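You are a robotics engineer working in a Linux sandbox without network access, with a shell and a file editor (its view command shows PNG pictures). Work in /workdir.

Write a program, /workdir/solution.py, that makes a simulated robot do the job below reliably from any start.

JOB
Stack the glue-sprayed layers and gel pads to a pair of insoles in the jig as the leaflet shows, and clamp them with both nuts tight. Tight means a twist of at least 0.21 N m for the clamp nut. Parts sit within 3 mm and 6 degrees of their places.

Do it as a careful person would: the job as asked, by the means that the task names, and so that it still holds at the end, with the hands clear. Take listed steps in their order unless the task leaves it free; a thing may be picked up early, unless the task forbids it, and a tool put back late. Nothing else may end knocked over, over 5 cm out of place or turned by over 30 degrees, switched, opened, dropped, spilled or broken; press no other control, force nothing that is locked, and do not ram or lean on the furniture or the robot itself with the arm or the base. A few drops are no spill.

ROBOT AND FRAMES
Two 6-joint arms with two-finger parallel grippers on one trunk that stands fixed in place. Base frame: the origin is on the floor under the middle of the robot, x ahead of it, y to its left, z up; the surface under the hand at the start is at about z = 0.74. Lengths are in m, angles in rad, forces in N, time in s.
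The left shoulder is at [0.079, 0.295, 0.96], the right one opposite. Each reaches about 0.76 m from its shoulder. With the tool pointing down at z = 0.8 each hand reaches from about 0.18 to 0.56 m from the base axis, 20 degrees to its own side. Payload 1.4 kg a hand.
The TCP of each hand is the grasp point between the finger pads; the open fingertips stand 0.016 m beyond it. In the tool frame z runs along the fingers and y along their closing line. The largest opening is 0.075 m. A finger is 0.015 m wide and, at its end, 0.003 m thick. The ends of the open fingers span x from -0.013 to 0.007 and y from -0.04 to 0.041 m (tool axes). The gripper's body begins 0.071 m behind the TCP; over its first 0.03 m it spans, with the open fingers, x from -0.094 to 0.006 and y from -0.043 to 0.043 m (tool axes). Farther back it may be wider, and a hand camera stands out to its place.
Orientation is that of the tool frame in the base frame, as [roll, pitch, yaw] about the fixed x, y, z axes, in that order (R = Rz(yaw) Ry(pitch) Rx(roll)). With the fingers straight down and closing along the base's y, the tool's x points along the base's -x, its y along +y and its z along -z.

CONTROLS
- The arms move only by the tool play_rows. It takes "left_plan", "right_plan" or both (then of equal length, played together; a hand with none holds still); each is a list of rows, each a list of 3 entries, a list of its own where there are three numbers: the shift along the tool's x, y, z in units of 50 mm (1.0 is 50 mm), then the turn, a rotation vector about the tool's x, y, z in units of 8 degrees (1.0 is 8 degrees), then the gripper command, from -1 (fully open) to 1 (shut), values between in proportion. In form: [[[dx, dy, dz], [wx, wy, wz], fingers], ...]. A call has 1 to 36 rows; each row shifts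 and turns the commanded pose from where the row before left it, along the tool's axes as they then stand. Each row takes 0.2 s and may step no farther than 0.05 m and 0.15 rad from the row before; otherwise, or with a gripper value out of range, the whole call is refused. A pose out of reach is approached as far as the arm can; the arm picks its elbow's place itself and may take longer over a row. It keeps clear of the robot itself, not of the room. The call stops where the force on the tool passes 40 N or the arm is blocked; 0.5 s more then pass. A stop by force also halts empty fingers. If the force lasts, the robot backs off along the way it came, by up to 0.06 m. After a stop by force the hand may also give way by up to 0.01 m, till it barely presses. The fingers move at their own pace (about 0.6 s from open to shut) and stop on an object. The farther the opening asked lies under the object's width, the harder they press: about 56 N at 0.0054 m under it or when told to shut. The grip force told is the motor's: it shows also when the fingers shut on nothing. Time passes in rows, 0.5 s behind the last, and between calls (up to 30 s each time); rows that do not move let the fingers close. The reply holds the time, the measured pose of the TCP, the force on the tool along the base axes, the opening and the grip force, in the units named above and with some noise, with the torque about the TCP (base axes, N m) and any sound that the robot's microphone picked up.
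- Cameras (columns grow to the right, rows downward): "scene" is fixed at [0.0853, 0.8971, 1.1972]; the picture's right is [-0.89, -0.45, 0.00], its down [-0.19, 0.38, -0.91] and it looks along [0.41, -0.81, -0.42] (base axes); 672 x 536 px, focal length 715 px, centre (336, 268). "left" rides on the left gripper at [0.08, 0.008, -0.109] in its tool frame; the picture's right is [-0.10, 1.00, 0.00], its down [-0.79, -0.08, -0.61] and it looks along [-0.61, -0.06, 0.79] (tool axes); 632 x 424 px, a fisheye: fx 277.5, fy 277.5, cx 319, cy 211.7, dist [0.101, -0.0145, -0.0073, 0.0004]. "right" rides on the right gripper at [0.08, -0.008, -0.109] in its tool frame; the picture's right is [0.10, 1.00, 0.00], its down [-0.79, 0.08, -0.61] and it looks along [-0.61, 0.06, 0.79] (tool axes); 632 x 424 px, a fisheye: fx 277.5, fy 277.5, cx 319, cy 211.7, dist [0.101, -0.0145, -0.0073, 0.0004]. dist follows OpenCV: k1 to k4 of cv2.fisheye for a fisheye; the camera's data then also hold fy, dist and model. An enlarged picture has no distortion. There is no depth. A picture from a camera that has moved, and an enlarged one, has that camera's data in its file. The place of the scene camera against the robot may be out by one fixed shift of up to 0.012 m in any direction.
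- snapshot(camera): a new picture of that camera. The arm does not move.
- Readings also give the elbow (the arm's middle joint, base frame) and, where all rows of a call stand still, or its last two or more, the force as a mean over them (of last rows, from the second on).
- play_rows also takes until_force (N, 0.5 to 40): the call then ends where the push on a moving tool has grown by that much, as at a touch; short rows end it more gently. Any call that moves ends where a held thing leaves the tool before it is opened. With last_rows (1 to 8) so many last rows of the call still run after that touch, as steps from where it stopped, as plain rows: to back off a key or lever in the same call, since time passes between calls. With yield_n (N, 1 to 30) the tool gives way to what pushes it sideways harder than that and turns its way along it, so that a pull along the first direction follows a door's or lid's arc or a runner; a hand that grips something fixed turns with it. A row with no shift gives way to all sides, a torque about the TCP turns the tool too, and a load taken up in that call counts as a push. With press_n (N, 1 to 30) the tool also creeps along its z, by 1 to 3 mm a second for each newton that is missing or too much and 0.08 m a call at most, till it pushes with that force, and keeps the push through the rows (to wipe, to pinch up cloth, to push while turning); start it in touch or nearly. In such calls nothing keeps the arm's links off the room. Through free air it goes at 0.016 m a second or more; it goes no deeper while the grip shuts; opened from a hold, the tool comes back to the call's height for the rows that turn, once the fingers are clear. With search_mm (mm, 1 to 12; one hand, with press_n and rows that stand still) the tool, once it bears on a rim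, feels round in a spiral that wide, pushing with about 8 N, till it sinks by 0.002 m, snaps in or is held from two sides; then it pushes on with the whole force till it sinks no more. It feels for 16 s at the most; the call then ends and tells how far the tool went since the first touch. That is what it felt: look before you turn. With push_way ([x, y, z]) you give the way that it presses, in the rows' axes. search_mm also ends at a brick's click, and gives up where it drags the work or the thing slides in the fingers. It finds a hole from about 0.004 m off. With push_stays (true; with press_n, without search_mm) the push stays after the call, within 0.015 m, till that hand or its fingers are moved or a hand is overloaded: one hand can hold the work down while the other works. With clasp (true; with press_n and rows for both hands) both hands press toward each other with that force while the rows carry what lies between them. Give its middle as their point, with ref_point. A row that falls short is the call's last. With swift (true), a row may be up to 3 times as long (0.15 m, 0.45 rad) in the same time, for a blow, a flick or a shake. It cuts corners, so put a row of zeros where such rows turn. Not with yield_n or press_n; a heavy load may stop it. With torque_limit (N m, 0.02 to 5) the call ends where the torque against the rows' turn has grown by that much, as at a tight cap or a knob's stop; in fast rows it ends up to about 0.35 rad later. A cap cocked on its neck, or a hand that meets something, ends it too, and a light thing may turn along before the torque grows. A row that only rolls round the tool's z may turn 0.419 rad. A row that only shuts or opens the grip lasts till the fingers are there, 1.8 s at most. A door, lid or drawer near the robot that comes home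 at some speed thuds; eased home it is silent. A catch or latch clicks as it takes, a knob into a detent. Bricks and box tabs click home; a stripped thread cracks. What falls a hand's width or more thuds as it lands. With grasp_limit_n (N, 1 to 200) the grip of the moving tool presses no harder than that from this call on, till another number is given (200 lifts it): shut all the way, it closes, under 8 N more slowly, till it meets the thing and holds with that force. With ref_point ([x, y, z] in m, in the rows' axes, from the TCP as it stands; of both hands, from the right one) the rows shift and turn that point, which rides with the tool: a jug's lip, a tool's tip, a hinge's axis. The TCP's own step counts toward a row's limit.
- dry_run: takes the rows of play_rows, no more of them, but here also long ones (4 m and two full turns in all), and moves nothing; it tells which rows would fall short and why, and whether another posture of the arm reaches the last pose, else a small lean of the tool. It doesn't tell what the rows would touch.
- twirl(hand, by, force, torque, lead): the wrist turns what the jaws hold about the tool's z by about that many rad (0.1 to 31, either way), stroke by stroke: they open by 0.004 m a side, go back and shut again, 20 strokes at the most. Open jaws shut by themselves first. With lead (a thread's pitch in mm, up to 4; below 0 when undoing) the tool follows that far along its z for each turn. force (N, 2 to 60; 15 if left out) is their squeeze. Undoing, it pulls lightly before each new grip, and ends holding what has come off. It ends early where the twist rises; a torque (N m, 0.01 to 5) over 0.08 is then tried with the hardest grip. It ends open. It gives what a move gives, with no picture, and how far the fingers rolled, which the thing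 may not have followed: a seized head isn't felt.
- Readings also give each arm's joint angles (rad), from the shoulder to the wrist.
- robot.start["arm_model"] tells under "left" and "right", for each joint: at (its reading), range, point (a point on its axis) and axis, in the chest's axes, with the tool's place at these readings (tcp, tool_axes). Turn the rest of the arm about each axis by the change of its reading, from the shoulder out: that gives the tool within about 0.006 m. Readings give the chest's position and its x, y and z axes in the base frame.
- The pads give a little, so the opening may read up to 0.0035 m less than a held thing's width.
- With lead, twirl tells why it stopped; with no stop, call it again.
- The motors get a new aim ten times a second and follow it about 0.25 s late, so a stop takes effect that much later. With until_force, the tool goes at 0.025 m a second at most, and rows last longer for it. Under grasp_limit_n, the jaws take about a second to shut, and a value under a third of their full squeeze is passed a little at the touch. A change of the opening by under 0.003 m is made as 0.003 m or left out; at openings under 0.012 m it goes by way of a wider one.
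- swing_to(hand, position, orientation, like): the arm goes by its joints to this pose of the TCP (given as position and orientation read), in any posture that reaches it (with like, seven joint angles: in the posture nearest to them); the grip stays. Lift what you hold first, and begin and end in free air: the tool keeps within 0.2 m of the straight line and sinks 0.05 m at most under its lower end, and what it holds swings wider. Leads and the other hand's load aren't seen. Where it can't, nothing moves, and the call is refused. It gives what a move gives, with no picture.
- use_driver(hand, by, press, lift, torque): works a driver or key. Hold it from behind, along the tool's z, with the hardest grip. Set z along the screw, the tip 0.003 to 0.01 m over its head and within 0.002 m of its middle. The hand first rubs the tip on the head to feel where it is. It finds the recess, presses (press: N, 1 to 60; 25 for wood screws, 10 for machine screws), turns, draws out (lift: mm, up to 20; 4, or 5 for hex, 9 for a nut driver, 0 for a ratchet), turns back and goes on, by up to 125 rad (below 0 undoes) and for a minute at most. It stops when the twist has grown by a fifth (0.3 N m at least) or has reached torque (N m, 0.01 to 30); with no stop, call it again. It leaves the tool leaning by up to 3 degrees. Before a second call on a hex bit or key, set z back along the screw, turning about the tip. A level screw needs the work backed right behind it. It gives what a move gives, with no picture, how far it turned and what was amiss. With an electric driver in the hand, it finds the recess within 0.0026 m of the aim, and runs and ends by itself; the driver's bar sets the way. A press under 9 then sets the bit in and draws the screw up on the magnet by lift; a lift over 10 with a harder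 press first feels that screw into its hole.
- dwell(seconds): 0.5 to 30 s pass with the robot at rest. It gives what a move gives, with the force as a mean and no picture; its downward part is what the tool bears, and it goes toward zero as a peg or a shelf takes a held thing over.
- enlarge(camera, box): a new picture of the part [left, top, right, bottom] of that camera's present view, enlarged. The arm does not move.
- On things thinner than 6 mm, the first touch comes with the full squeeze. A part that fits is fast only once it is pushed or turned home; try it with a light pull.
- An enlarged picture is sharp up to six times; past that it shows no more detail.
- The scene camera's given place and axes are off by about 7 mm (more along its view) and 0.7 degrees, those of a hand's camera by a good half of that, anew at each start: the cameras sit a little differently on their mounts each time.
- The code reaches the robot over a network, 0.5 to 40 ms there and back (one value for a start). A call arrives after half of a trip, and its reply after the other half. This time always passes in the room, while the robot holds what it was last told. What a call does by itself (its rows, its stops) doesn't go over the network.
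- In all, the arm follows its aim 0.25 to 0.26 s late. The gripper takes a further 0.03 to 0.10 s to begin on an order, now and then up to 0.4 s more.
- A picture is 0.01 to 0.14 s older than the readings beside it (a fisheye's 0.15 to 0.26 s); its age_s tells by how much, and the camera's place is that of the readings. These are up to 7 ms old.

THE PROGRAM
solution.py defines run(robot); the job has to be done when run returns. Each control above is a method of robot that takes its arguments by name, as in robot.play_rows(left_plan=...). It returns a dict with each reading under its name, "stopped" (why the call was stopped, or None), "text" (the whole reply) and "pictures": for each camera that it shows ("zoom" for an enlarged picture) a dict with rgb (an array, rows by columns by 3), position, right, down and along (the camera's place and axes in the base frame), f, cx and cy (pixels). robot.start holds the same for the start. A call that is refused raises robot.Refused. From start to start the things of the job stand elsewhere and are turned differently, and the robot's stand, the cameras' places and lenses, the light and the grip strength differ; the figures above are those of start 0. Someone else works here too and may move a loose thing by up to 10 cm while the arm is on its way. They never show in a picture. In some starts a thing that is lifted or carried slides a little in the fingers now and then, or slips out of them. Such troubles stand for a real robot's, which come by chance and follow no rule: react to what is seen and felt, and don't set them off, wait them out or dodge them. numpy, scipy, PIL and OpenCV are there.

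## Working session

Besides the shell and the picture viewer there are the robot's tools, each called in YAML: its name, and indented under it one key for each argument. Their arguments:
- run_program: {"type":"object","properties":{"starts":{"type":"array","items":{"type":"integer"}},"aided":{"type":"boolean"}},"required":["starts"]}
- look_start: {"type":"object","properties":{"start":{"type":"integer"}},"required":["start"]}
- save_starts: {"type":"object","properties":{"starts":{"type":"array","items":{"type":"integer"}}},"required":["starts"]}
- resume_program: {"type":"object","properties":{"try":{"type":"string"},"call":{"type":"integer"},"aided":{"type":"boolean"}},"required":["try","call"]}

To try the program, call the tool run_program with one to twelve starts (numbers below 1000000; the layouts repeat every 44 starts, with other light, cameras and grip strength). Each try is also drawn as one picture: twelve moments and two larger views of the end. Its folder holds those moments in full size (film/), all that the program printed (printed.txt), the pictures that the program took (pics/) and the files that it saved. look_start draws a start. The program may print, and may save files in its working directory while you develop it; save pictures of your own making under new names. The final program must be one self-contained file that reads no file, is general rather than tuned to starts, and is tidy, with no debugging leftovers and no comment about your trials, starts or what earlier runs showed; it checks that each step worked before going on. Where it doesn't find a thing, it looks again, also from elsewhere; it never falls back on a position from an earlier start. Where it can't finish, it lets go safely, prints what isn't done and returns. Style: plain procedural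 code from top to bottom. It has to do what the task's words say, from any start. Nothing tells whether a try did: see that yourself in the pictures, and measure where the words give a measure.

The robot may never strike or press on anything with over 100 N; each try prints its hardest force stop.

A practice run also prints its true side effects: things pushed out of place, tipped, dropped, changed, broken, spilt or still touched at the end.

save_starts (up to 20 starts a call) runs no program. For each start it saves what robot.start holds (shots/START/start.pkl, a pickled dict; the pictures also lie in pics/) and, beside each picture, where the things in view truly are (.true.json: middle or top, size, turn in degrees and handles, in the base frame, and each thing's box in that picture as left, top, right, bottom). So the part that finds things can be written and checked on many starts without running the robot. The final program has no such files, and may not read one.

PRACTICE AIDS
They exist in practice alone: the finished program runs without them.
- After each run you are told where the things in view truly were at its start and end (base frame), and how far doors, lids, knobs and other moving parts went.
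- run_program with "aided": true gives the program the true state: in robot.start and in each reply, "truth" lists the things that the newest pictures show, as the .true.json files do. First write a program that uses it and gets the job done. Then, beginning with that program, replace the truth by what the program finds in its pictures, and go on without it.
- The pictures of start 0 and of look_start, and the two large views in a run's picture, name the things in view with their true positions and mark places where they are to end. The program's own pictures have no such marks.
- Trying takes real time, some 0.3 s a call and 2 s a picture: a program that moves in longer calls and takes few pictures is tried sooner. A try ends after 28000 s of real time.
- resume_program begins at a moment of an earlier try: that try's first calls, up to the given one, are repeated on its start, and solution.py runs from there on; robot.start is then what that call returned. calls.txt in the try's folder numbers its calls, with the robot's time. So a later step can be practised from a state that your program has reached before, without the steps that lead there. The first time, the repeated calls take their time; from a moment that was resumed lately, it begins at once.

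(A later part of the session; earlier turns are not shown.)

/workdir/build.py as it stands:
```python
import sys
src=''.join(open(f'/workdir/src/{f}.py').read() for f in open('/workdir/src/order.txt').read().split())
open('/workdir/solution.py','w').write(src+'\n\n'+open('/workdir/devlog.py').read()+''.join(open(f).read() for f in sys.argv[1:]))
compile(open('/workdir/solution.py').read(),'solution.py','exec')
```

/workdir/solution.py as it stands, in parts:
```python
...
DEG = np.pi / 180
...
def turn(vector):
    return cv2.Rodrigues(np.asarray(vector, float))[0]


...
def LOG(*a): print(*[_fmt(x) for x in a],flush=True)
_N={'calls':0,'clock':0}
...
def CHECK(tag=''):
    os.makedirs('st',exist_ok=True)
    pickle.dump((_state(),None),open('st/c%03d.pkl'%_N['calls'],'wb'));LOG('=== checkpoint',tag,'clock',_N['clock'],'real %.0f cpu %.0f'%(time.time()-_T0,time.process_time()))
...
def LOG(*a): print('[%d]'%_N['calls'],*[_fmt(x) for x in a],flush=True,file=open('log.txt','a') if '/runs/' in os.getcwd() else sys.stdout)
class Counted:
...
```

```bash
cd /workdir && cat src/survey.py
```

```text
# ---------------------------------------------------------------- the survey

FAST, EASY, SLOW = 0.04, 0.02, 0.008
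STEADY, ROUGH = loose(1.0 * MM, 0.003), loose(2.0 * MM, 0.008)


def tool_at(position, heading=0.0, tilt=0.0):
    return frame(position, pointing(heading, tilt))


def add_tray(side):
    """Enters a tray with its parts, in the middle of the region where it is sought."""
    sign, tray = SIDE[side], side + " tray"
    THINGS[tray] = {"shape": tray_shape(sign), "pose": flat(0.59, 0.31 * sign, TABLE), "on": None}
    for kind in THICK:
        THINGS[f"{side} {kind}"] = {"shape": part_shape(kind, sign), "on": tray,
                                    "pose": THINGS[tray]["pose"] @ tray_place(kind, sign)}


def find_tray(view, side):
    """Finds a tray in a view whose camera is only roughly known, and levels the camera by it."""
    tray, reported = side + " tray", view["pose"]
    for _ in range(4):
        add_tray(side)
        names, view["pose"] = carried_by(tray), reported
        for spread, tries in (([0.17, 0.15, 0.01, 0.04, 0.04, 0.12], 9000), ([0.02, 0.02, 0.02, 0.07, 0.07, 0.06], 1500)):
            pivot = THINGS[tray]["pose"] @ frame((-0.07, 0, 0))
            shift_thing(tray, search([view], THINGS, names, pivot, spread, tries)[0])
        found = THINGS[tray]["pose"]
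        level = displaced(reported, np.r_[0, 0, 0, np.cross(found[:3, 2], (0, 0, 1))]) @ inverse(reported) @ found
        motion = flat(*level[:2, 3], TABLE, yaw_of(level)) @ inverse(found)
        shift_thing(tray, motion)
        view["pose"] = motion @ view["pose"]
        seen = fit([view], THINGS, names, {}, loose(0.02, 0.1), (8, 5, 3, 3))[0]
        LOG('tray', side, seen)
        if sum(count > 15 and share > 0.75 for count, share in seen.values()) >= 5:
            return True
    return False


def find_jig(view, middle):
    """Finds the jig near the middle, whichever way round it stands."""
    THINGS["jig"] = {"shape": jig_shape(), "on": None}
    best = (0, flat(*middle, TABLE))
    for attempt, quarter in enumerate((0, 2, 1, 3, 0, 2, 1, 3)):
        THINGS["jig"]["pose"] = flat(*middle, TABLE, quarter * np.pi / 2)
        for spread, tries in (([0.06, 0.04, 0, 0, 0, 0.15], 1500), ([0.008, 0.008, 0, 0, 0, 0.04], 300)):
            shift_thing("jig", search([view], THINGS, ["jig"], THINGS["jig"]["pose"], spread, tries)[0])
        count, share = fit([view], THINGS, ["jig"], {"jig": lying(0.01, 0.1)}, STEADY / 100)[0]["jig"]
        LOG('jig', quarter, count, share)
        if count > 100 and share > best[0]:
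            best = (share, THINGS["jig"]["pose"])
        if best[0] > (0.85 if attempt < 3 else 0.75):
            break
    THINGS["jig"]["pose"] = best[1]
    return best[0] > 0.65


def in_reach(hand, pose):
    """The pose, drawn toward the middle of the arm's range as far as is needed to reach it."""
    inward = (ARM_BASE[hand] - pose[:3, 3]) * [1, 1, 0]
    inward = unit(inward) * np.sign(np.linalg.norm(inward) - 0.33)
    for way in np.arange(0, 0.3, 0.01):
        if joints_for(hand, frame(way * inward) @ pose, 0.07) is not None:
            return frame(way * inward) @ pose
    raise Unfinished(f"the {hand} hand can't get near {np.round(pose[:3, 3], 3)}")


def in_view(seen):
    return sum(count for count, _ in seen.values())


def matched(seen):
    """The share of all edge samples in sight that a fit has matched."""
    counts, shares = np.transpose([(1, 0), *seen.values()])
    return counts @ shares / counts.sum()


def find_camera(view, names, spread):
    """Finds the camera's true pose from things whose places are known."""
    for share in (1, 0.3):
        motion = search([view], THINGS, names, frame(view["pose"][:3, 3]), spread * share, int(2500 * share))[0]
        move_camera([view], inverse(motion))
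    seen = fit([view], THINGS, names, {}, spread, (8, 5, 3, 3))[0]
    LOG('camera', view["hand"], matched(seen), difference(view["pose"], tool_pose(view["hand"]) @ camera_mount(view["hand"])) * 1000)
    return in_view(seen) > 200 and matched(seen) > 0.6


def survey_pose(hand, x, y, z, heading, tilt):
    place = apply(THINGS[hand + " tray"]["pose"], (x, y * SIDE[hand], z))
    return in_reach(hand, tool_at(place, heading * SIDE[hand] * DEG, tilt * DEG))


def survey(robot):
    """Finds the trays and the jig, and calibrates both arms and their cameras against them."""
    reply = robot.dwell(seconds=1.5)
    for hand in HANDS:
        ARMS[hand] = new_arm(hand, reply, make_view(robot.snapshot(camera=hand)["pictures"][hand]))
    for hand in HANDS:
        for x, y in ((0.43, 0.29), (0.47, 0.2), (0.4, 0.38)):
            swing(robot, hand, solve_arm(hand, tool_at((x, y * SIDE[hand], 0.95), 0, 18 * DEG)))
            view = take_view(robot, hand, margin=14)
            if find_tray(view, hand):
                break
        else:
            raise Unfinished(f"the {hand} tray isn't found")
        learn_arm(view)
    move_hands(robot, {hand: [(survey_pose(hand, -0.11, -0.16, 0.15, -30, 20), FAST)] for hand in HANDS})
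    jig = None
    for hand in HANDS:
        learn_fingers(robot, hand)
        view, tray = take_view(robot, hand, wait=0), hand + " tray"
        find_camera(view, carried_by(tray), loose(0.012, 0.04))
        if not find_jig(view, THINGS[tray]["pose"][:2, 3] - (0.026, 0.311 * SIDE[hand])):
            raise Unfinished("the jig isn't found")
        if jig is not None:
            motion = jig @ inverse(THINGS["jig"]["pose"])
            shift_thing(tray, motion)
            shift_thing("jig", motion)
            view["pose"] = motion @ view["pose"]
            ARMS[hand]["sightings"] = [(angles, motion @ pose) for angles, pose in ARMS[hand]["sightings"]]
        jig = THINGS["jig"]["pose"]
        learn_arm(view)
        SHOW(view)
    for number, place in enumerate([(-0.06, -0.13, 0.11, -10, 30), (-0.08, 0.06, 0.13, -75, 10),
                                    (-0.1, -0.02, 0.13, 60, 0), (-0.18, -0.14, 0.14, 0, -5)]):
        for hand in HANDS:
            ARMS[hand]["opening"] = 0.035
        move_hands(robot, {hand: [(survey_pose(hand, *place), FAST)] for hand in HANDS})
        time.sleep(0.6)
        for hand in HANDS:
            if number == 0:
                learn_fingers(robot, hand)
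            view = take_view(robot, hand, wait=0)
            if find_camera(view, carried_by(hand + " tray") + ["jig"], loose(0.01, 0.03)):
                learn_arm(view)
            SHOW(view)
    LOG('errors', {hand: ARMS[hand]["errors"] * 1000 for hand in HANDS})


def follow(view, base):
    """Seeks the jig or a tray, with all that is on it, where the view doesn't show it in its place."""
    names, was = carried_by(base), THINGS[base]["pose"]
    for extent, tries in (([0.015, 0.015, 0, 0, 0, 0.08], 1000), ([0.11, 0.11, 0, 0, 0, 0.4], 15000)):
        for spread in ((extent, tries), ([0.006, 0.006, 0, 0, 0, 0.04], 300)):
            shift_thing(base, search([view], THINGS, names, THINGS[base]["pose"], *spread)[0])
        seen = fit([view], THINGS, names, {base: lying(0.005, 0.05)}, STEADY)[0]
        LOG('FOLLOW', base, in_view(seen), matched(seen), offset(base, was))
        if in_view(seen) > 150 and matched(seen) > 0.7 and seen[base][1] > 0.6:
            if np.linalg.norm(difference(THINGS[base]["pose"], was) / loose(0.01, 0.1)) > 1:
                raise Mishap(f"the {base} has moved")
            return
        shift_thing(base, was @ inverse(THINGS[base]["pose"]))


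def look(robot, hand, free=None, zoom=None):
    """Takes a picture (with zoom, also an enlarged one round that point) and fits the camera and the free things."""
    ARMS[hand]["rest"] = np.eye(4)
    view, free = take_view(robot, hand), free or {}
    before = tool_pose(hand)
    known = [name for name in THINGS if np.linalg.norm((THINGS[name]["pose"] - tool_pose(hand))[:2, 3]) < 0.4
             and THINGS[name]["on"] not in HANDS and name not in free]
    expected = view["pose"]
    seen = fit([view], THINGS, known, {}, ROUGH, (7, 4))[0]
    if matched(seen) < 0.55:
        move_camera([view], expected @ inverse(view["pose"]))
        if not find_camera(view, known, 2 * ROUGH):
            move_camera([view], expected @ inverse(view["pose"]))
        seen = fit([view], THINGS, known, {}, ROUGH / 3, (4,))[0]
    for base in ("jig", hand + " tray"):
        group = {name: seen[name] for name in carried_by(base) if name in seen}
        if in_view(group) > 150 and matched(group) < 0.45 and base in seen and seen[base][1] < 0.55:
            follow(view, base)
            seen = fit([view], THINGS, known, {}, ROUGH / 3, (4,))[0]
    known = [name for name in known if seen[name][1] > 0.4]
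    free = {**({"jig": lying(0.5 * MM, 0.003)} if "jig" in known else {}), **free}
    names = list(dict.fromkeys(known + list(free))) or ["jig"]
    view["seen"] = fit([view], THINGS, names, free, ROUGH / 2, (7, 4, 3))[0]
    trust_view(view)
    LOG('look', hand, difference(tool_pose(hand), before) * 1000, view["seen"], 'ODD', {n: s for n, s in seen.items() if n not in known})
    SHOW(view)
    if zoom is not None:
        wide, view = view, take_view(robot, hand, zoom, wait=0)
        view["seen"] = fit([view, wide], THINGS, names, free, ROUGH / 2, (8, 5, 3))[0]
        trust_view(view)
        LOG('look zoom', hand, difference(tool_pose(hand), before) * 1000, view["seen"])
        SHOW(view)
    return view
```

```bash
cd /workdir && cat > exp/t.py <<'EOF'
_run=run
_do=do
def TRUE_ALL(tag):
    t=_N.get('truth')
    if not t: return
    try:
        if isinstance(t,dict): t=[x for v in t.values() for x in (v['things'] if isinstance(v,dict) else v)] if 'things' not in t else t['things']
        j=[x for x in t if 'jig' in x['name']]
        if not j: return
        j=j[0];R=turn((0,0,(j['yaw']+90)*DEG));out={}
        for x in t:
            d=(np.array(x['centre'])-j['centre'])@R*1000
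            if abs(d[0])<120 and abs(d[1])<110 and x is not j and 'jig' not in x['name']:
                out[x['name'].replace('-foot','').replace(' gel pad','').replace(' fibre','').replace(' cut-out','').replace(' layer','').replace(' top','').replace(' press','')+'%+d'%np.sign(d[1])]='%.1f,%.1f,%d,%.0f,%s'%(d[0],d[1],x['centre'][2]*1000-740+.5,x.get('yaw',0)-j['yaw'],x.get('tilt'))
        LOG('TRUE',tag,str(j['centre']),j['yaw'],' | '.join(k+' '+v for k,v in out.items()))
    except Exception as e: LOG('TRUE failed',repr(e))
def do(robot,step,hand,name):
    _do(robot,step,hand,name);TRUE_ALL(name)
def run(robot):
    _run(Counted(robot));CHECK('end')
EOF
python build.py exp/t.py && python -m pyflakes solution.py 2>/dev/null | head -20
```

```text
(no output)
```

run_program:
  starts: [16,20,0,1,6,7,12,13,17,27,33,15]
  aided: true

```text
start 16: the program ran to its end; ended at 1490 s after 707 calls; force stops 1, the hardest at 40 N; side effects: none; picture: runs/046_start16/film.png
truly, at the start (base frame, m): lay-up jig middle [0.576, 0.01, 0.772], turned 176.0 degrees; left-foot fibre board middle [0.616, 0.214, 0.758], turned -90.0 degrees; left-foot cut-out foam layer middle [0.616, 0.314, 0.759], turned -90.0 degrees; left-foot top cover middle [0.617, 0.414, 0.758], turned -90.0 degrees; left-foot press block middle [0.453, 0.259, 0.756], turned 0.0 degrees; heel gel pad middle [0.489, 0.434, 0.758], turned -90.0 degrees; arch gel pad middle [0.421, 0.444, 0.758], turned -90.0 degrees; ball gel pad middle [0.415, 0.394, 0.758], turned -90.0 degrees; toe gel pad middle [0.485, 0.387, 0.758], turned -90.0 degrees; right-foot fibre board middle [0.621, -0.191, 0.758], turned -90.0 degrees; right-foot cut-out foam layer middle [0.621,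 -0.291, 0.759], turned -90.0 degrees; right-foot top cover middle [0.621, -0.391, 0.758], turned -90.0 degrees; right-foot press block middle [0.459, -0.236, 0.756], turned 180.0 degrees; heel gel pad middle [0.493, -0.41, 0.758], turned -90.0 degrees; arch gel pad middle [0.425, -0.42, 0.758], turned -90.0 degrees; ball gel pad middle [0.42, -0.37, 0.758], turned -90.0 degrees
truly, at the end (base frame, m): lay-up jig middle [0.409, 0.004, 0.771], turned 178.0 degrees; left-foot fibre board middle [0.461, 0.001, 0.755], turned 178.0 degrees; left-foot cut-out foam layer middle [0.462, 0.002, 0.759], turned 178.0 degrees; left-foot top cover middle [0.461, 0.002, 0.763], turned 177.0 degrees; left-foot press block middle [0.46, 0.001, 0.771], turned 178.0 degrees; right-foot fibre board middle [0.356, 0.004, 0.754], turned 178.0 degrees; right-foot cut-out foam layer middle [0.355, 0.004, 0.757], turned 179.0 degrees; right-foot top cover middle [0.357, 0.005, 0.761], turned 178.0 degrees; right-foot press block middle [0.357, 0.006, 0.77], turned 178.0 degrees; clamp bar middle [0.408, 0.003, 0.782], turned 178.0 degrees; clamp nut middle [-0.109, 0.153, 0.054], turned 29.0 degrees; clamp nut middle [0.422, -0.492, 0.748], turned 43.0 degrees; left-foot layer board middle [0.553, 0.308, 0.748], turned -90.0 degrees; right-foot layer board middle [0.555, -0.285, 0.748], turned -90.0 degrees; work t-shirt middle [0.753, 0.631, 0.788], its own corners (two of the hem, then the upper outer ends) [[0.761, 0.537, 0.748], [0.734, 0.642, 0.746], [0.882, 0.551, 0.756], [0.693, 0.562, 0.745]], the middle of its top edge [0.785, 0.742, 0.748], 12% lying open; orange box middle [0.515, 0.385, 0.429], turned -90.0 degrees
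Trying again: the fingers missed the right cover
Trying again: the fingers missed the right cover
Trying again: the bar hasn't gone down over the stud
Trying again: it found no way there; nothing moved
Trying again: the fingers missed the left nut
Trying again: the fingers missed the left nut
Trying again: stopped in row 2 (left hand): the force on the tool passed its limit at 40 N (the readings are from after the stop); the commanded pose is now the measured one
Trying again: the left nut isn't where it was
Not done: the left nut isn't found

start 20: the program ran to its end; ended at 1094 s after 533 calls; force stops 0; side effects: none; picture: runs/046_start20/film.png
truly, at the start (base frame, m): lay-up jig middle [0.465, -0.09, 0.772], turned 91.0 degrees; left-foot fibre board middle [0.522, 0.127, 0.758], turned -87.0 degrees; left-foot cut-out foam layer middle [0.517, 0.226, 0.759], turned -87.0 degrees; left-foot top cover middle [0.511, 0.326, 0.758], turned -87.0 degrees; left-foot press block middle [0.357, 0.162, 0.756], turned 3.0 degrees; heel gel pad middle [0.382, 0.338, 0.758], turned -87.0 degrees; arch gel pad middle [0.314, 0.345, 0.758], turned -87.0 degrees; ball gel pad middle [0.311, 0.294, 0.758], turned -87.0 degrees; toe gel pad middle [0.382, 0.291, 0.758], turned -87.0 degrees; right-foot fibre board middle [0.506, -0.31, 0.758], turned -91.0 degrees; right-foot cut-out foam layer middle [0.504, -0.41, 0.759], turned -91.0 degrees; right-foot top cover middle [0.502, -0.51, 0.758], turned -91.0 degrees; right-foot press block middle [0.342, -0.352, 0.756], turned 179.0 degrees; heel gel pad middle [0.373, -0.527, 0.758], turned -91.0 degrees; arch gel pad middle [0.305, -0.536, 0.758], turned -91.0 degrees; ball gel pad middle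 [0.301, -0.485, 0.758], turned -91.0 degrees
truly, at the end (base frame, m): lay-up jig middle [0.324, -0.089, 0.771], turned 92.0 degrees; left-foot fibre board middle [0.324, -0.14, 0.754], turned 93.0 degrees; left-foot cut-out foam layer middle [0.324, -0.14, 0.758], turned 93.0 degrees; left-foot top cover middle [0.511, 0.326, 0.758], turned -87.0 degrees; left-foot press block middle [0.357, 0.162, 0.756], turned 3.0 degrees; heel gel pad middle [0.39, -0.129, 0.759], turned -86.0 degrees; arch gel pad middle [0.338, -0.138, 0.759], turned -87.0 degrees; ball gel pad middle [0.311, 0.294, 0.758], turned -87.0 degrees; toe gel pad middle [0.449, 0.22, 0.751], turned -104.0 degrees; right-foot fibre board middle [0.322, -0.037, 0.754], turned 91.0 degrees; right-foot cut-out foam layer middle [0.32, -0.038, 0.758], turned 91.0 degrees; right-foot top cover middle [0.502, -0.51, 0.758], turned -91.0 degrees; right-foot press block middle [0.343, -0.352, 0.756], turned 179.0 degrees; heel gel pad middle [0.387, -0.045, 0.759], turned -86.0 degrees; arch gel pad middle [0.335, -0.039, 0.758], turned -89.0 degrees; ball gel pad middle [0.301, -0.485, 0.758], turned -91.0 degrees
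Trying again: row 15 steps farther than a row can; nothing moved
Trying again: the left toe doesn't sit right in the fingers
Trying again: the left toe doesn't sit right in the fingers
Trying again: the left toe doesn't sit right in the fingers
Trying again: row 1 steps farther than a row can; nothing moved
Trying again: the left toe doesn't sit right in the fingers
Trying again: the left toe doesn't sit right in the fingers
Trying again: row 1 steps farther than a row can; nothing moved
Trying again: it found no way there; nothing moved
Trying again: stopped in row 22 (left hand): the held thing left the tool; the commanded pose is now the measured one
Not done: the left toe isn't in place

start 0: the program ran to its end; ended at 1462 s after 728 calls; force stops 1, the hardest at 40 N; side effects: none; picture: runs/046_start0/film.png
truly, at the start (base frame, m): lay-up jig middle [0.545, 0.06, 0.772], turned -90.0 degrees; left-foot fibre board middle [0.565, 0.264, 0.758], turned -88.0 degrees; left-foot cut-out foam layer middle [0.561, 0.364, 0.759], turned -88.0 degrees; left-foot top cover middle [0.557, 0.464, 0.758], turned -88.0 degrees; left-foot press block middle [0.401, 0.302, 0.756], turned 2.0 degrees; heel gel pad middle [0.428, 0.478, 0.758], turned -88.0 degrees; arch gel pad middle [0.36, 0.485, 0.758], turned -88.0 degrees; ball gel pad middle [0.357, 0.435, 0.758], turned -88.0 degrees; toe gel pad middle [0.427, 0.43, 0.758], turned -88.0 degrees; right-foot fibre board middle [0.571, -0.141, 0.758], turned -90.0 degrees; right-foot cut-out foam layer middle [0.571, -0.241, 0.759], turned -90.0 degrees; right-foot top cover middle [0.571, -0.341, 0.758], turned -90.0 degrees; right-foot press block middle [0.391, -0.177, 0.756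], turned -170.0 degrees; heel gel pad middle [0.443, -0.36, 0.758], turned -90.0 degrees; arch gel pad middle [0.375, -0.37, 0.758], turned -90.0 degrees; ball gel pad middle [0.37, -0.32, 0.758], turned -90.0 degrees
truly, at the end (base frame, m): lay-up jig middle [0.487, 0.056, 0.772], turned -94.0 degrees; left-foot fibre board middle [0.49, 0.108, 0.755], turned -94.0 degrees; left-foot cut-out foam layer middle [0.49, 0.108, 0.759], turned -93.0 degrees; left-foot top cover middle [0.491, 0.107, 0.763], turned -93.0 degrees; left-foot press block middle [0.491, 0.108, 0.772], turned -93.0 degrees; right-foot fibre board middle [0.484, 0.003, 0.755], turned -93.0 degrees; right-foot cut-out foam layer middle [0.484, 0.004, 0.759], turned -94.0 degrees; right-foot top cover middle [0.485, 0.006, 0.763], turned -95.0 degrees; right-foot press block middle [0.484, 0.004, 0.772], turned -92.0 degrees; arch gel pad middle [0.469, 0.005, 0.759], turned -95.0 degrees; ball gel pad middle [0.52, 0.0, 0.759], turned -95.0 degrees; toe gel pad middle [0.556, 0.0, 0.759], turned -88.0 degrees; clamp bar middle [0.486, 0.056, 0.783], turned -94.0 degrees; clamp nut middle [0.493, 0.159, 0.795], turned -63.0 degrees; clamp nut middle [0.48, -0.047, 0.795], turned -85.0 degrees; left-foot layer board middle [0.495, 0.355, 0.748], turned -88.0 degrees
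Trying again: the fingers missed the left board
Trying again: stopped in row 3 (right hand): the force on the tool passed its limit at 40 N (the readings are from after the stop); the commanded pose is now the measured one
The insoles are laid up and both nuts are tight.
Not done: the jig isn't found

start 1: the program ran to its end; ended at 637 s after 253 calls; force stops 0; side effects: none; picture: runs/046_start1/film.png
truly, at the start (base frame, m): lay-up jig middle [0.595, 0.01, 0.772], turned -90.0 degrees; left-foot fibre board middle [0.629, 0.226, 0.758], turned -85.0 degrees; left-foot cut-out foam layer middle [0.621, 0.326, 0.759], turned -85.0 degrees; left-foot top cover middle [0.612, 0.426, 0.758], turned -85.0 degrees; left-foot press block middle [0.464, 0.257, 0.756], turned 5.0 degrees; heel gel pad middle [0.483, 0.433, 0.758], turned -85.0 degrees; arch gel pad middle [0.414, 0.438, 0.758], turned -85.0 degrees; ball gel pad middle [0.414, 0.387, 0.758], turned -85.0 degrees; toe gel pad middle [0.484, 0.386, 0.758], turned -85.0 degrees; right-foot fibre board middle [0.621, -0.191, 0.758], turned -90.0 degrees; right-foot cut-out foam layer middle [0.621, -0.291, 0.759], turned -90.0 degrees; right-foot top cover middle [0.621, -0.391, 0.758], turned -90.0 degrees; right-foot press block middle [0.459, -0.236, 0.756], turned 180.0 degrees; heel gel pad middle [0.493, -0.41, 0.758], turned -90.0 degrees; arch gel pad middle [0.425, -0.42, 0.758], turned -90.0 degrees; ball gel pad middle [0.42, -0.37, 0.758], turned -90.0 degrees
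truly, at the end (base frame, m): lay-up jig middle [0.498, 0.01, 0.772], turned -90.0 degrees; left-foot fibre board middle [0.499, 0.062, 0.755], turned -90.0 degrees; left-foot cut-out foam layer middle [0.621, 0.326, 0.759], turned -85.0 degrees; left-foot top cover middle [0.612, 0.426, 0.758], turned -85.0 degrees; left-foot press block middle [0.464, 0.257, 0.756], turned 5.0 degrees; heel gel pad middle [0.483, 0.433, 0.758], turned -85.0 degrees; arch gel pad middle [0.414, 0.438, 0.758], turned -85.0 degrees; ball gel pad middle [0.414, 0.387, 0.758], turned -85.0 degrees; toe gel pad middle [0.484, 0.386, 0.758], turned -85.0 degrees; right-foot fibre board middle [0.572, -0.084, 0.775], turned -103.0 degrees; right-foot cut-out foam layer middle [0.621, -0.291, 0.759], turned -90.0 degrees; right-foot top cover middle [0.621, -0.391, 0.758], turned -90.0 degrees; right-foot press block middle [0.504, -0.036, 0.774], turned -97.0 degrees; heel gel pad middle [0.493, -0.41, 0.758], turned -90.0 degrees; arch gel pad middle [0.425, -0.42, 0.758], turned -90.0 degrees; ball gel pad middle [0.42, -0.37, 0.758], turned -90.0 degrees
Trying again: stopped in row 8 (right hand): the held thing left the tool; the commanded pose is now the measured one
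Trying again: the right board isn't where it was
Trying again: the right board has caught on a pin
Trying again: the right board isn't where it was
Trying again: the right board isn't where it was
Trying again: stopped in row 1 (right hand): the held thing left the tool; the commanded pose is now the measured one
Trying again: the right board isn't where it was
Trying again: the right board isn't where it was
Trying again: the right board isn't where it was
Trying again: stopped in row 3 (right hand): the held thing left the tool; the commanded pose is now the measured one
Not done: the right board isn't in place

start 6: the program ran to its end; ended at 1915 s after 944 calls; force stops 10, the hardest at 42 N; side effects: none; picture: runs/046_start6/film.png
truly, at the start (base frame, m): lay-up jig middle [0.595, -0.09, 0.772], turned -90.0 degrees; left-foot fibre board middle [0.628, 0.117, 0.758], turned -87.0 degrees; left-foot cut-out foam layer middle [0.624, 0.217, 0.759], turned -87.0 degrees; left-foot top cover middle [0.619, 0.317, 0.758], turned -87.0 degrees; left-foot press block middle [0.464, 0.154, 0.756], turned 3.0 degrees; heel gel pad middle [0.49, 0.33, 0.758], turned -87.0 degrees; arch gel pad middle [0.421, 0.337, 0.758], turned -87.0 degrees; ball gel pad middle [0.419, 0.286, 0.758], turned -87.0 degrees; toe gel pad middle [0.489, 0.283, 0.758], turned -87.0 degrees; right-foot fibre board middle [0.621, -0.291, 0.758], turned -90.0 degrees; right-foot cut-out foam layer middle [0.621, -0.391, 0.759], turned -90.0 degrees; right-foot top cover middle [0.621, -0.491, 0.758], turned -90.0 degrees; right-foot press block middle [0.459, -0.336, 0.756], turned 180.0 degrees; heel gel pad middle [0.493, -0.51, 0.758], turned -90.0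 degrees; arch gel pad middle [0.425, -0.52, 0.758], turned -90.0 degrees; ball gel pad middle [0.42, -0.47, 0.758], turned -90.0 degrees
truly, at the end (base frame, m): lay-up jig middle [0.513, -0.086, 0.772], turned -90.0 degrees; left-foot fibre board middle [0.511, -0.034, 0.755], turned -90.0 degrees; left-foot cut-out foam layer middle [0.511, -0.034, 0.759], turned -90.0 degrees; left-foot top cover middle [0.512, -0.035, 0.763], turned -89.0 degrees; left-foot press block middle [0.514, -0.035, 0.772], turned -88.0 degrees; right-foot fibre board middle [0.512, -0.139, 0.755], turned -90.0 degrees; right-foot cut-out foam layer middle [0.513, -0.139, 0.759], turned -90.0 degrees; right-foot top cover middle [0.515, -0.137, 0.763], turned -91.0 degrees; right-foot press block middle [0.514, -0.138, 0.772], turned -90.0 degrees; arch gel pad middle [0.498, -0.139, 0.759], turned -90.0 degrees; ball gel pad middle [0.548, -0.14, 0.759], turned -92.0 degrees; toe gel pad middle [0.585, -0.138, 0.759], turned -90.0 degrees; clamp bar middle [0.513, -0.086, 0.783], turned -90.0 degrees; clamp nut middle [0.512, 0.017, 0.795], turned -9.0 degrees; clamp nut middle [0.513, -0.189, 0.795], turned -175.0 degrees; left-foot layer board middle [0.557, 0.208, 0.748], turned -87.0 degrees
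Trying again: stopped in row 18 (right hand): the held thing left the tool; the commanded pose is now the measured one
The insoles are laid up and both nuts are tight.
Trying again: stopped in row 6 (right hand): the force on the tool passed its limit at 40 N (the readings are from after the stop); the commanded pose is now the measured one
Trying again: stopped in row 3 (right hand): the force on the tool passed its limit at 40 N (the readings are from after the stop); the commanded pose is now the measured one
Trying again: stopped in row 3 (right hand): the force on the tool passed its limit at 40 N (the readings are from after the stop); the commanded pose is now the measured one
Trying again: stopped in row 3 (right hand): the force on the tool passed its limit at 40 N (the readings are from after the stop); the commanded pose is now the measured one
Trying again: stopped in row 2 (left hand): the force on the tool passed its limit at 40 N (the readings are from after the stop); the commanded pose is now the measured one
Trying again: stopped in row 3 (right hand): the force on the tool passed its limit at 40 N (the readings are from after the stop); the commanded pose is now the measured one
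Trying again: stopped in row 3 (right hand): the force on the tool passed its limit at 40 N (the readings are from after the stop); the commanded pose is now the measured one
Trying again: stopped in row 3 (right hand): the force on the tool passed its limit at 40 N (the readings are from after the stop); the commanded pose is now the measured one
Trying again: stopped in row 3 (right hand): the force on the tool passed its limit at 42 N (the readings are from after the stop); the commanded pose is now the measured one
Trying again: stopped in row 3 (right hand): the force on the tool passed its limit at 40 N (the readings are from after the stop); the commanded pose is now the measured one
Not done: the jig isn't in place

start 7: the program ran to its end; ended at 1412 s after 713 calls; force stops 0; side effects: none; picture: runs/046_start7/film.png
truly, at the start (base frame, m): lay-up jig middle [0.595, 0.01, 0.772], turned -90.0 degrees; left-foot fibre board middle [0.621, 0.221, 0.758], turned -86.0 degrees; left-foot cut-out foam layer middle [0.614, 0.321, 0.759], turned -86.0 degrees; left-foot top cover middle [0.607, 0.421, 0.758], turned -86.0 degrees; left-foot press block middle [0.456, 0.254, 0.756], turned 4.0 degrees; heel gel pad middle [0.478, 0.431, 0.758], turned -86.0 degrees; arch gel pad middle [0.409, 0.436, 0.758], turned -86.0 degrees; ball gel pad middle [0.408, 0.386, 0.758], turned -86.0 degrees; toe gel pad middle [0.478, 0.384, 0.758], turned -86.0 degrees; right-foot fibre board middle [0.603, -0.19, 0.758], turned -87.0 degrees; right-foot cut-out foam layer middle [0.608, -0.29, 0.759], turned -87.0 degrees; right-foot top cover middle [0.613, -0.389, 0.758], turned -87.0 degrees; right-foot press block middle [0.443, -0.242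, 0.756], turned -177.0 degrees; heel gel pad middle [0.486, -0.415, 0.758], turned -87.0 degrees; arch gel pad middle [0.418, -0.428, 0.758], turned -87.0 degrees; ball gel pad middle [0.411, -0.379, 0.758], turned -87.0 degrees
truly, at the end (base frame, m): lay-up jig middle [0.499, 0.011, 0.772], turned -91.0 degrees; left-foot fibre board middle [0.499, 0.063, 0.755], turned -91.0 degrees; left-foot cut-out foam layer middle [0.498, 0.064, 0.759], turned -90.0 degrees; left-foot top cover middle [0.5, 0.063, 0.763], turned -91.0 degrees; left-foot press block middle [0.499, 0.062, 0.772], turned -90.0 degrees; right-foot fibre board middle [0.498, -0.042, 0.755], turned -91.0 degrees; right-foot cut-out foam layer middle [0.498, -0.042, 0.759], turned -91.0 degrees; right-foot top cover middle [0.5, -0.04, 0.763], turned -92.0 degrees; right-foot press block middle [0.499, -0.041, 0.772], turned -90.0 degrees; arch gel pad middle [0.483, -0.041, 0.759], turned -91.0 degrees; ball gel pad middle [0.533, -0.043, 0.759], turned -89.0 degrees; toe gel pad middle [0.57, -0.042, 0.759], turned -98.0 degrees; clamp bar middle [0.499, 0.011, 0.783], turned -90.0 degrees; clamp nut middle [0.5, 0.114, 0.795], turned 111.0 degrees; clamp nut middle [0.498, -0.092, 0.795], turned -119.0 degrees; left-foot layer board middle [0.548, 0.31, 0.748], turned -86.0 degrees
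Trying again: the bar isn't where it was
Trying again: the fingers missed the left nut on its stud
The insoles are laid up and both nuts are tight.
Not done: the jig isn't found

start 12: the program ran to its end; ended at 897 s after 398 calls; force stops 0; side effects: none; picture: runs/046_start12/film.png
truly, at the start (base frame, m): lay-up jig middle [0.595, -0.04, 0.772], turned -90.0 degrees; left-foot fibre board middle [0.627, 0.172, 0.758], turned -87.0 degrees; left-foot cut-out foam layer middle [0.621, 0.271, 0.759], turned -87.0 degrees; left-foot top cover middle [0.615, 0.371, 0.758], turned -87.0 degrees; left-foot press block middle [0.462, 0.207, 0.756], turned 3.0 degrees; heel gel pad middle [0.486, 0.383, 0.758], turned -87.0 degrees; arch gel pad middle [0.418, 0.389, 0.758], turned -87.0 degrees; ball gel pad middle [0.415, 0.339, 0.758], turned -87.0 degrees; toe gel pad middle [0.486, 0.336, 0.758], turned -87.0 degrees; right-foot fibre board middle [0.601, -0.255, 0.758], turned -87.0 degrees; right-foot cut-out foam layer middle [0.606, -0.355, 0.759], turned -87.0 degrees; right-foot top cover middle [0.61, -0.455, 0.758], turned -87.0 degrees; right-foot press block middle [0.441, -0.307, 0.756], turned -177.0 degrees; heel gel pad middle [0.483, -0.48, 0.758], turned -87.0 degrees; arch gel pad middle [0.415, -0.493, 0.758], turned -87.0 degrees; ball gel pad middle [0.408, -0.443, 0.758], turned -87.0 degrees
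truly, at the end (base frame, m): lay-up jig middle [0.49, -0.041, 0.772], turned -91.0 degrees; left-foot fibre board middle [0.493, 0.011, 0.755], turned -91.0 degrees; left-foot cut-out foam layer middle [0.621, 0.271, 0.759], turned -87.0 degrees; left-foot top cover middle [0.615, 0.371, 0.758], turned -87.0 degrees; left-foot press block middle [0.449, 0.095, 0.76], turned -59.0 degrees; heel gel pad middle [0.486, 0.383, 0.758], turned -87.0 degrees; arch gel pad middle [0.418, 0.389, 0.758], turned -87.0 degrees; ball gel pad middle [0.415, 0.339, 0.758], turned -87.0 degrees; toe gel pad middle [0.486, 0.336, 0.758], turned -87.0 degrees; right-foot fibre board middle [0.588, -0.256, 0.758], turned -89.0 degrees; right-foot cut-out foam layer middle [0.606, -0.355, 0.759], turned -87.0 degrees; right-foot top cover middle [0.61, -0.455, 0.758], turned -87.0 degrees; right-foot press block middle [0.489, -0.094, 0.761], turned -91.0 degrees; heel gel pad middle [0.483, -0.48, 0.758], turned -87.0 degrees; arch gel pad middle [0.415, -0.493, 0.758], turned -87.0 degrees; ball gel pad middle [0.408, -0.443, 0.758], turned -87.0 degrees
Trying again: stopped in row 9 (left hand): the held thing left the tool; the commanded pose is now the measured one
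Trying again: stopped in row 18 (left hand): the held thing left the tool; the commanded pose is now the measured one
Trying again: stopped in row 11 (left hand): the held thing left the tool; the commanded pose is now the measured one
Trying again: the left board has caught on a pin
Trying again: stopped in row 10 (right hand): the held thing left the tool; the commanded pose is now the measured one
Trying again: the right board doesn't lie flat in its nest
Trying again: stopped in row 4 (right hand): the held thing left the tool; the commanded pose is now the measured one
Trying again: the right board doesn't lie flat in its nest
Trying again: the right board doesn't lie flat in its nest
Trying again: the right board doesn't lie flat in its nest
Trying again: the right board doesn't lie flat in its nest
Trying again: the right board doesn't lie flat in its nest
Trying again: the right board doesn't lie flat in its nest
Trying again: the right board doesn't lie flat in its nest
Not done: the right board isn't in place

start 13: the program ran to its end; ended at 1031 s after 574 calls; force stops 0; side effects: none; picture: runs/046_start13/film.png
truly, at the start (base frame, m): lay-up jig middle [0.495, 0.01, 0.772], turned -90.0 degrees; left-foot fibre board middle [0.517, 0.208, 0.758], turned -89.0 degrees; left-foot cut-out foam layer middle [0.516, 0.308, 0.759], turned -89.0 degrees; left-foot top cover middle [0.514, 0.408, 0.758], turned -89.0 degrees; left-foot press block middle [0.354, 0.251, 0.756], turned 1.0 degrees; heel gel pad middle [0.386, 0.426, 0.758], turned -89.0 degrees; arch gel pad middle [0.318, 0.435, 0.758], turned -89.0 degrees; ball gel pad middle [0.313, 0.385, 0.758], turned -89.0 degrees; toe gel pad middle [0.383, 0.379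, 0.758], turned -89.0 degrees; right-foot fibre board middle [0.511, -0.189, 0.758], turned -90.0 degrees; right-foot cut-out foam layer middle [0.511, -0.289, 0.759], turned -90.0 degrees; right-foot top cover middle [0.51, -0.389, 0.758], turned -90.0 degrees; right-foot press block middle [0.348, -0.232, 0.756], turned 180.0 degrees; heel gel pad middle [0.382, -0.407, 0.758], turned -90.0 degrees; arch gel pad middle [0.313, -0.417, 0.758], turned -90.0 degrees; ball gel pad middle [0.309, -0.367, 0.758], turned -90.0 degrees
truly, at the end (base frame, m): lay-up jig middle [0.495, 0.01, 0.772], turned -90.0 degrees; left-foot fibre board middle [0.494, 0.062, 0.755], turned -90.0 degrees; left-foot cut-out foam layer middle [0.494, 0.063, 0.759], turned -90.0 degrees; left-foot top cover middle [0.495, 0.062, 0.763], turned -90.0 degrees; left-foot press block middle [0.494, 0.063, 0.772], turned -90.0 degrees; right-foot fibre board middle [0.494, -0.042, 0.755], turned -90.0 degrees; right-foot cut-out foam layer middle [0.494, -0.043, 0.759], turned -90.0 degrees; right-foot top cover middle [0.494, -0.043, 0.763], turned -90.0 degrees; right-foot press block middle [0.495, -0.043, 0.772], turned -90.0 degrees; clamp bar middle [0.494, 0.009, 0.783], turned -90.0 degrees; clamp nut middle [0.274, 0.228, 0.752], turned -24.0 degrees; clamp nut middle [0.284, -0.076, 0.752], turned 148.0 degrees; left-foot layer board middle [0.449, 0.301, 0.748], turned -89.0 degrees; right-foot layer board middle [0.444, -0.282, 0.748], turned -90.0 degrees; work t-shirt middle [0.652, 0.632, 0.788], its own corners (two of the hem, then the upper outer ends) [[0.661, 0.538, 0.748], [0.633, 0.642, 0.746], [0.781, 0.551, 0.756], [0.593, 0.563, 0.745]], the middle of its top edge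 [0.685, 0.742, 0.748], 12% lying open
Trying again: the right heel doesn't lie flush in its cut-out
Trying again: the bar isn't where it was
Trying again: row 4 steps farther than a row can; nothing moved
Trying again: row 2 steps farther than a row can; nothing moved
Trying again: row 3 steps farther than a row can; nothing moved
Trying again: row 3 steps farther than a row can; nothing moved
Trying again: row 3 steps farther than a row can; nothing moved
Trying again: row 3 steps farther than a row can; nothing moved
Trying again: row 3 steps farther than a row can; nothing moved
Trying again: row 3 steps farther than a row can; nothing moved
Trying again: row 3 steps farther than a row can; nothing moved
Trying again: row 3 steps farther than a row can; nothing moved
Not done: the left nut isn't in place

start 17: the program ran to its end; ended at 1585 s after 807 calls; force stops 0; side effects: none; picture: runs/046_start17/film.png
truly, at the start (base frame, m): lay-up jig middle [0.645, -0.04, 0.772], turned -90.0 degrees; left-foot fibre board middle [0.69, 0.173, 0.758], turned -87.0 degrees; left-foot cut-out foam layer middle [0.686, 0.273, 0.759], turned -87.0 degrees; left-foot top cover middle [0.681, 0.373, 0.758], turned -87.0 degrees; left-foot press block middle [0.526, 0.21, 0.756], turned 3.0 degrees; heel gel pad middle [0.552, 0.386, 0.758], turned -87.0 degrees; arch gel pad middle [0.484, 0.393, 0.758], turned -87.0 degrees; ball gel pad middle [0.481, 0.343, 0.758], turned -87.0 degrees; toe gel pad middle [0.551, 0.339, 0.758], turned -87.0 degrees; right-foot fibre board middle [0.671, -0.241, 0.758], turned -90.0 degrees; right-foot cut-out foam layer middle [0.671, -0.341, 0.759], turned -90.0 degrees; right-foot top cover middle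 [0.671, -0.441, 0.758], turned -90.0 degrees; right-foot press block middle [0.509, -0.286, 0.756], turned 180.0 degrees; heel gel pad middle [0.543, -0.46, 0.758], turned -90.0 degrees; arch gel pad middle [0.475, -0.47, 0.758], turned -90.0 degrees; ball gel pad middle [0.47, -0.42, 0.758], turned -90.0 degrees
truly, at the end (base frame, m): lay-up jig middle [0.541, -0.037, 0.772], turned -90.0 degrees; left-foot fibre board middle [0.542, 0.016, 0.755], turned -90.0 degrees; left-foot cut-out foam layer middle [0.541, 0.015, 0.759], turned -89.0 degrees; left-foot top cover middle [0.543, 0.015, 0.763], turned -90.0 degrees; left-foot press block middle [0.543, 0.014, 0.772], turned -89.0 degrees; right-foot fibre board middle [0.542, -0.088, 0.755], turned -90.0 degrees; right-foot cut-out foam layer middle [0.541, -0.088, 0.759], turned -90.0 degrees; right-foot top cover middle [0.542, -0.088, 0.763], turned -91.0 degrees; right-foot press block middle [0.543, -0.09, 0.772], turned -88.0 degrees; arch gel pad middle [0.527, -0.088, 0.759], turned -90.0 degrees; ball gel pad middle [0.577, -0.089, 0.759], turned -92.0 degrees; toe gel pad middle [0.614, -0.087, 0.759], turned -98.0 degrees; clamp bar middle [0.542, -0.038, 0.783], turned -90.0 degrees; clamp nut middle [0.541, 0.066, 0.795], turned -62.0 degrees; clamp nut middle [0.542, -0.14, 0.795], turned 30.0 degrees; right-foot layer board middle [0.605, -0.335, 0.748], turned -90.0 degrees
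Trying again: the left heel doesn't lie flush in its cut-out
Trying again: the left nut hasn't gone down over the stud
The insoles are laid up and both nuts are tight.
Not done: the jig isn't found

start 27: the program ran to its end; ended at 1881 s after 999 calls; force stops 10, the hardest at 47 N; side effects: none; picture: runs/046_start27/film.png
truly, at the start (base frame, m): lay-up jig middle [0.595, -0.09, 0.772], turned -90.0 degrees; left-foot fibre board middle [0.625, 0.133, 0.758], turned -85.0 degrees; left-foot cut-out foam layer middle [0.617, 0.233, 0.759], turned -85.0 degrees; left-foot top cover middle [0.609, 0.333, 0.758], turned -85.0 degrees; left-foot press block middle [0.459, 0.164, 0.756], turned 5.0 degrees; heel gel pad middle [0.479, 0.341, 0.758], turned -85.0 degrees; arch gel pad middle [0.41, 0.346, 0.758], turned -85.0 degrees; ball gel pad middle [0.41, 0.295, 0.758], turned -85.0 degrees; toe gel pad middle [0.48, 0.294, 0.758], turned -85.0 degrees; right-foot fibre board middle [0.618, -0.293, 0.758], turned -90.0 degrees; right-foot cut-out foam layer middle [0.618, -0.393, 0.759], turned -90.0 degrees; right-foot top cover middle [0.618, -0.493, 0.758], turned -90.0 degrees; right-foot press block middle [0.455, -0.337, 0.756], turned 180.0 degrees; heel gel pad middle [0.489, -0.512, 0.758], turned -90.0 degrees; arch gel pad middle [0.421, -0.521, 0.758], turned -90.0 degrees; ball gel pad middle [0.416, -0.471, 0.758], turned -90.0 degrees
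truly, at the end (base frame, m): lay-up jig middle [0.466, -0.09, 0.772], turned -91.0 degrees; left-foot fibre board middle [0.466, -0.039, 0.755], turned -91.0 degrees; left-foot cut-out foam layer middle [0.466, -0.038, 0.759], turned -90.0 degrees; left-foot top cover middle [0.468, -0.038, 0.763], turned -91.0 degrees; left-foot press block middle [0.467, -0.037, 0.772], turned -91.0 degrees; right-foot fibre board middle [0.467, -0.142, 0.755], turned -90.0 degrees; right-foot cut-out foam layer middle [0.468, -0.141, 0.759], turned -92.0 degrees; right-foot top cover middle [0.468, -0.14, 0.763], turned -93.0 degrees; right-foot press block middle [0.467, -0.144, 0.772], turned -89.0 degrees; arch gel pad middle [0.453, -0.141, 0.759], turned -92.0 degrees; ball gel pad middle [0.503, -0.143, 0.759], turned -78.0 degrees; toe gel pad middle [0.54, -0.143, 0.759], turned -101.0 degrees; clamp bar middle [0.467, -0.091, 0.783], turned -91.0 degrees; clamp nut middle [0.468, 0.012, 0.795], turned -81.0 degrees; clamp nut middle [0.465, -0.194, 0.795], turned 162.0 degrees; left-foot layer board middle [0.551, 0.222, 0.748], turned -85.0 degrees
Trying again: stopped in row 7 (left hand): the held thing left the tool; the commanded pose is now the measured one
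The insoles are laid up and both nuts are tight.
Trying again: stopped in row 7 (right hand): the force on the tool passed its limit at 40 N (the readings are from after the stop); the commanded pose is now the measured one
Trying again: stopped in row 3 (left hand): the force on the tool passed its limit at 40 N (the readings are from after the stop); the commanded pose is now the measured one
Trying again: stopped in row 3 (right hand): the force on the tool passed its limit at 44 N (the readings are from after the stop); the commanded pose is now the measured one
Trying again: stopped in row 3 (right hand): the force on the tool passed its limit at 43 N (the readings are from after the stop); the commanded pose is now the measured one
Trying again: stopped in row 3 (right hand): the force on the tool passed its limit at 43 N (the readings are from after the stop); the commanded pose is now the measured one
Trying again: stopped in row 3 (right hand): the force on the tool passed its limit at 47 N (the readings are from after the stop); the commanded pose is now the measured one
Trying again: stopped in row 3 (right hand): the force on the tool passed its limit at 44 N (the readings are from after the stop); the commanded pose is now the measured one
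Trying again: stopped in row 3 (left hand): the force on the tool passed its limit at 40 N (the readings are from after the stop); the commanded pose is now the measured one
Trying again: stopped in row 3 (right hand): the force on the tool passed its limit at 40 N (the readings are from after the stop); the commanded pose is now the measured one
Trying again: stopped in row 3 (right hand): the force on the tool passed its limit at 45 N (the readings are from after the stop); the commanded pose is now the measured one
Not done: the jig isn't in place

start 33: the program ran to its end; ended at 1623 s after 836 calls; force stops 0; side effects: none; picture: runs/046_start33/film.png
truly, at the start (base frame, m): lay-up jig middle [0.645, -0.04, 0.772], turned -90.0 degrees; left-foot fibre board middle [0.699, 0.163, 0.758], turned -89.0 degrees; left-foot cut-out foam layer middle [0.698, 0.263, 0.759], turned -89.0 degrees; left-foot top cover middle [0.696, 0.363, 0.758], turned -89.0 degrees; left-foot press block middle [0.536, 0.205, 0.756], turned 1.0 degrees; heel gel pad middle [0.568, 0.38, 0.758], turned -89.0 degrees; arch gel pad middle [0.499, 0.389, 0.758], turned -89.0 degrees; ball gel pad middle [0.495, 0.339, 0.758], turned -89.0 degrees; toe gel pad middle [0.565, 0.333, 0.758], turned -89.0 degrees; right-foot fibre board middle [0.672, -0.257, 0.758], turned -89.0 degrees; right-foot cut-out foam layer middle [0.673, -0.357, 0.759], turned -89.0 degrees; right-foot top cover middle [0.674, -0.457, 0.758], turned -89.0 degrees; right-foot press block middle [0.509, -0.303, 0.756], turned -179.0 degrees; heel gel pad middle [0.545, -0.478, 0.758], turned -89.0 degrees; arch gel pad middle [0.478, -0.488, 0.758], turned -89.0 degrees; ball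 gel pad middle [0.472, -0.438, 0.758], turned -89.0 degrees
truly, at the end (base frame, m): lay-up jig middle [0.556, -0.049, 0.772], turned -103.0 degrees; left-foot fibre board middle [0.569, 0.0, 0.755], turned -102.0 degrees; left-foot cut-out foam layer middle [0.568, 0.001, 0.759], turned -103.0 degrees; left-foot top cover middle [0.569, 0.002, 0.763], turned -102.0 degrees; left-foot press block middle [0.569, 0.0, 0.772], turned -102.0 degrees; right-foot fibre board middle [0.546, -0.099, 0.755], turned -103.0 degrees; right-foot cut-out foam layer middle [0.547, -0.099, 0.759], turned -104.0 degrees; right-foot top cover middle [0.547, -0.098, 0.763], turned -105.0 degrees; right-foot press block middle [0.546, -0.102, 0.772], turned -102.0 degrees; arch gel pad middle [0.532, -0.095, 0.759], turned -105.0 degrees; ball gel pad middle [0.581, -0.109, 0.759], turned -107.0 degrees; toe gel pad middle [0.617, -0.115, 0.759], turned -114.0 degrees; clamp bar middle [0.557, -0.05, 0.783], turned -103.0 degrees; clamp nut middle [0.58, 0.051, 0.795], turned -74.0 degrees; clamp nut middle [0.533, -0.15, 0.795], turned -155.0 degrees; right-foot layer board middle [0.606, -0.352, 0.748], turned -89.0 degrees
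The insoles are laid up and both nuts are tight.
Not done: the jig isn't found

start 15: the program ran to its end; ended at 1363 s after 698 calls; force stops 0; side effects: none; picture: runs/046_start15/film.png
truly, at the start (base frame, m): lay-up jig middle [0.495, 0.01, 0.772], turned -90.0 degrees; left-foot fibre board middle [0.543, 0.223, 0.758], turned -86.0 degrees; left-foot cut-out foam layer middle [0.537, 0.323, 0.759], turned -86.0 degrees; left-foot top cover middle [0.531, 0.423, 0.758], turned -86.0 degrees; left-foot press block middle [0.378, 0.257, 0.756], turned 4.0 degrees; heel gel pad middle [0.401, 0.434, 0.758], turned -86.0 degrees; arch gel pad middle [0.333, 0.439, 0.758], turned -86.0 degrees; ball gel pad middle [0.331, 0.389, 0.758], turned -86.0 degrees; toe gel pad middle [0.401, 0.387, 0.758], turned -86.0 degrees; right-foot fibre board middle [0.521, -0.191, 0.758], turned -90.0 degrees; right-foot cut-out foam layer middle [0.521, -0.291, 0.759], turned -90.0 degrees; right-foot top cover middle [0.521, -0.391, 0.758], turned -90.0 degrees; right-foot press block middle [0.359, -0.236, 0.756], turned 180.0 degrees; heel gel pad middle [0.393, -0.41, 0.758], turned -90.0 degrees; arch gel pad middle [0.325, -0.42, 0.758], turned -90.0 degrees; ball gel pad middle [0.32, -0.37, 0.758], turned -90.0 degrees
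truly, at the end (base frame, m): lay-up jig middle [0.481, 0.01, 0.772], turned -90.0 degrees; left-foot fibre board middle [0.48, 0.063, 0.755], turned -90.0 degrees; left-foot cut-out foam layer middle [0.482, 0.064, 0.759], turned -90.0 degrees; left-foot top cover middle [0.482, 0.063, 0.763], turned -90.0 degrees; left-foot press block middle [0.481, 0.062, 0.772], turned -90.0 degrees; right-foot fibre board middle [0.481, -0.042, 0.755], turned -89.0 degrees; right-foot cut-out foam layer middle [0.481, -0.042, 0.759], turned -90.0 degrees; right-foot top cover middle [0.483, -0.04, 0.763], turned -91.0 degrees; right-foot press block middle [0.482, -0.042, 0.772], turned -89.0 degrees; arch gel pad middle [0.467, -0.042, 0.759], turned -90.0 degrees; ball gel pad middle [0.517, -0.043, 0.759], turned -91.0 degrees; toe gel pad middle [0.554, -0.041, 0.759], turned -96.0 degrees; clamp bar middle [0.481, 0.01, 0.783], turned -90.0 degrees; clamp nut middle [0.481, 0.113, 0.795], turned -156.0 degrees; clamp nut middle [0.481, -0.093, 0.795], turned -165.0 degrees; right-foot layer board middle [0.455, -0.285, 0.748], turned -90.0 degrees
Trying again: stopped in row 25 (right hand): the held thing left the tool; the commanded pose is now the measured one
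The insoles are laid up and both nuts are tight.
```

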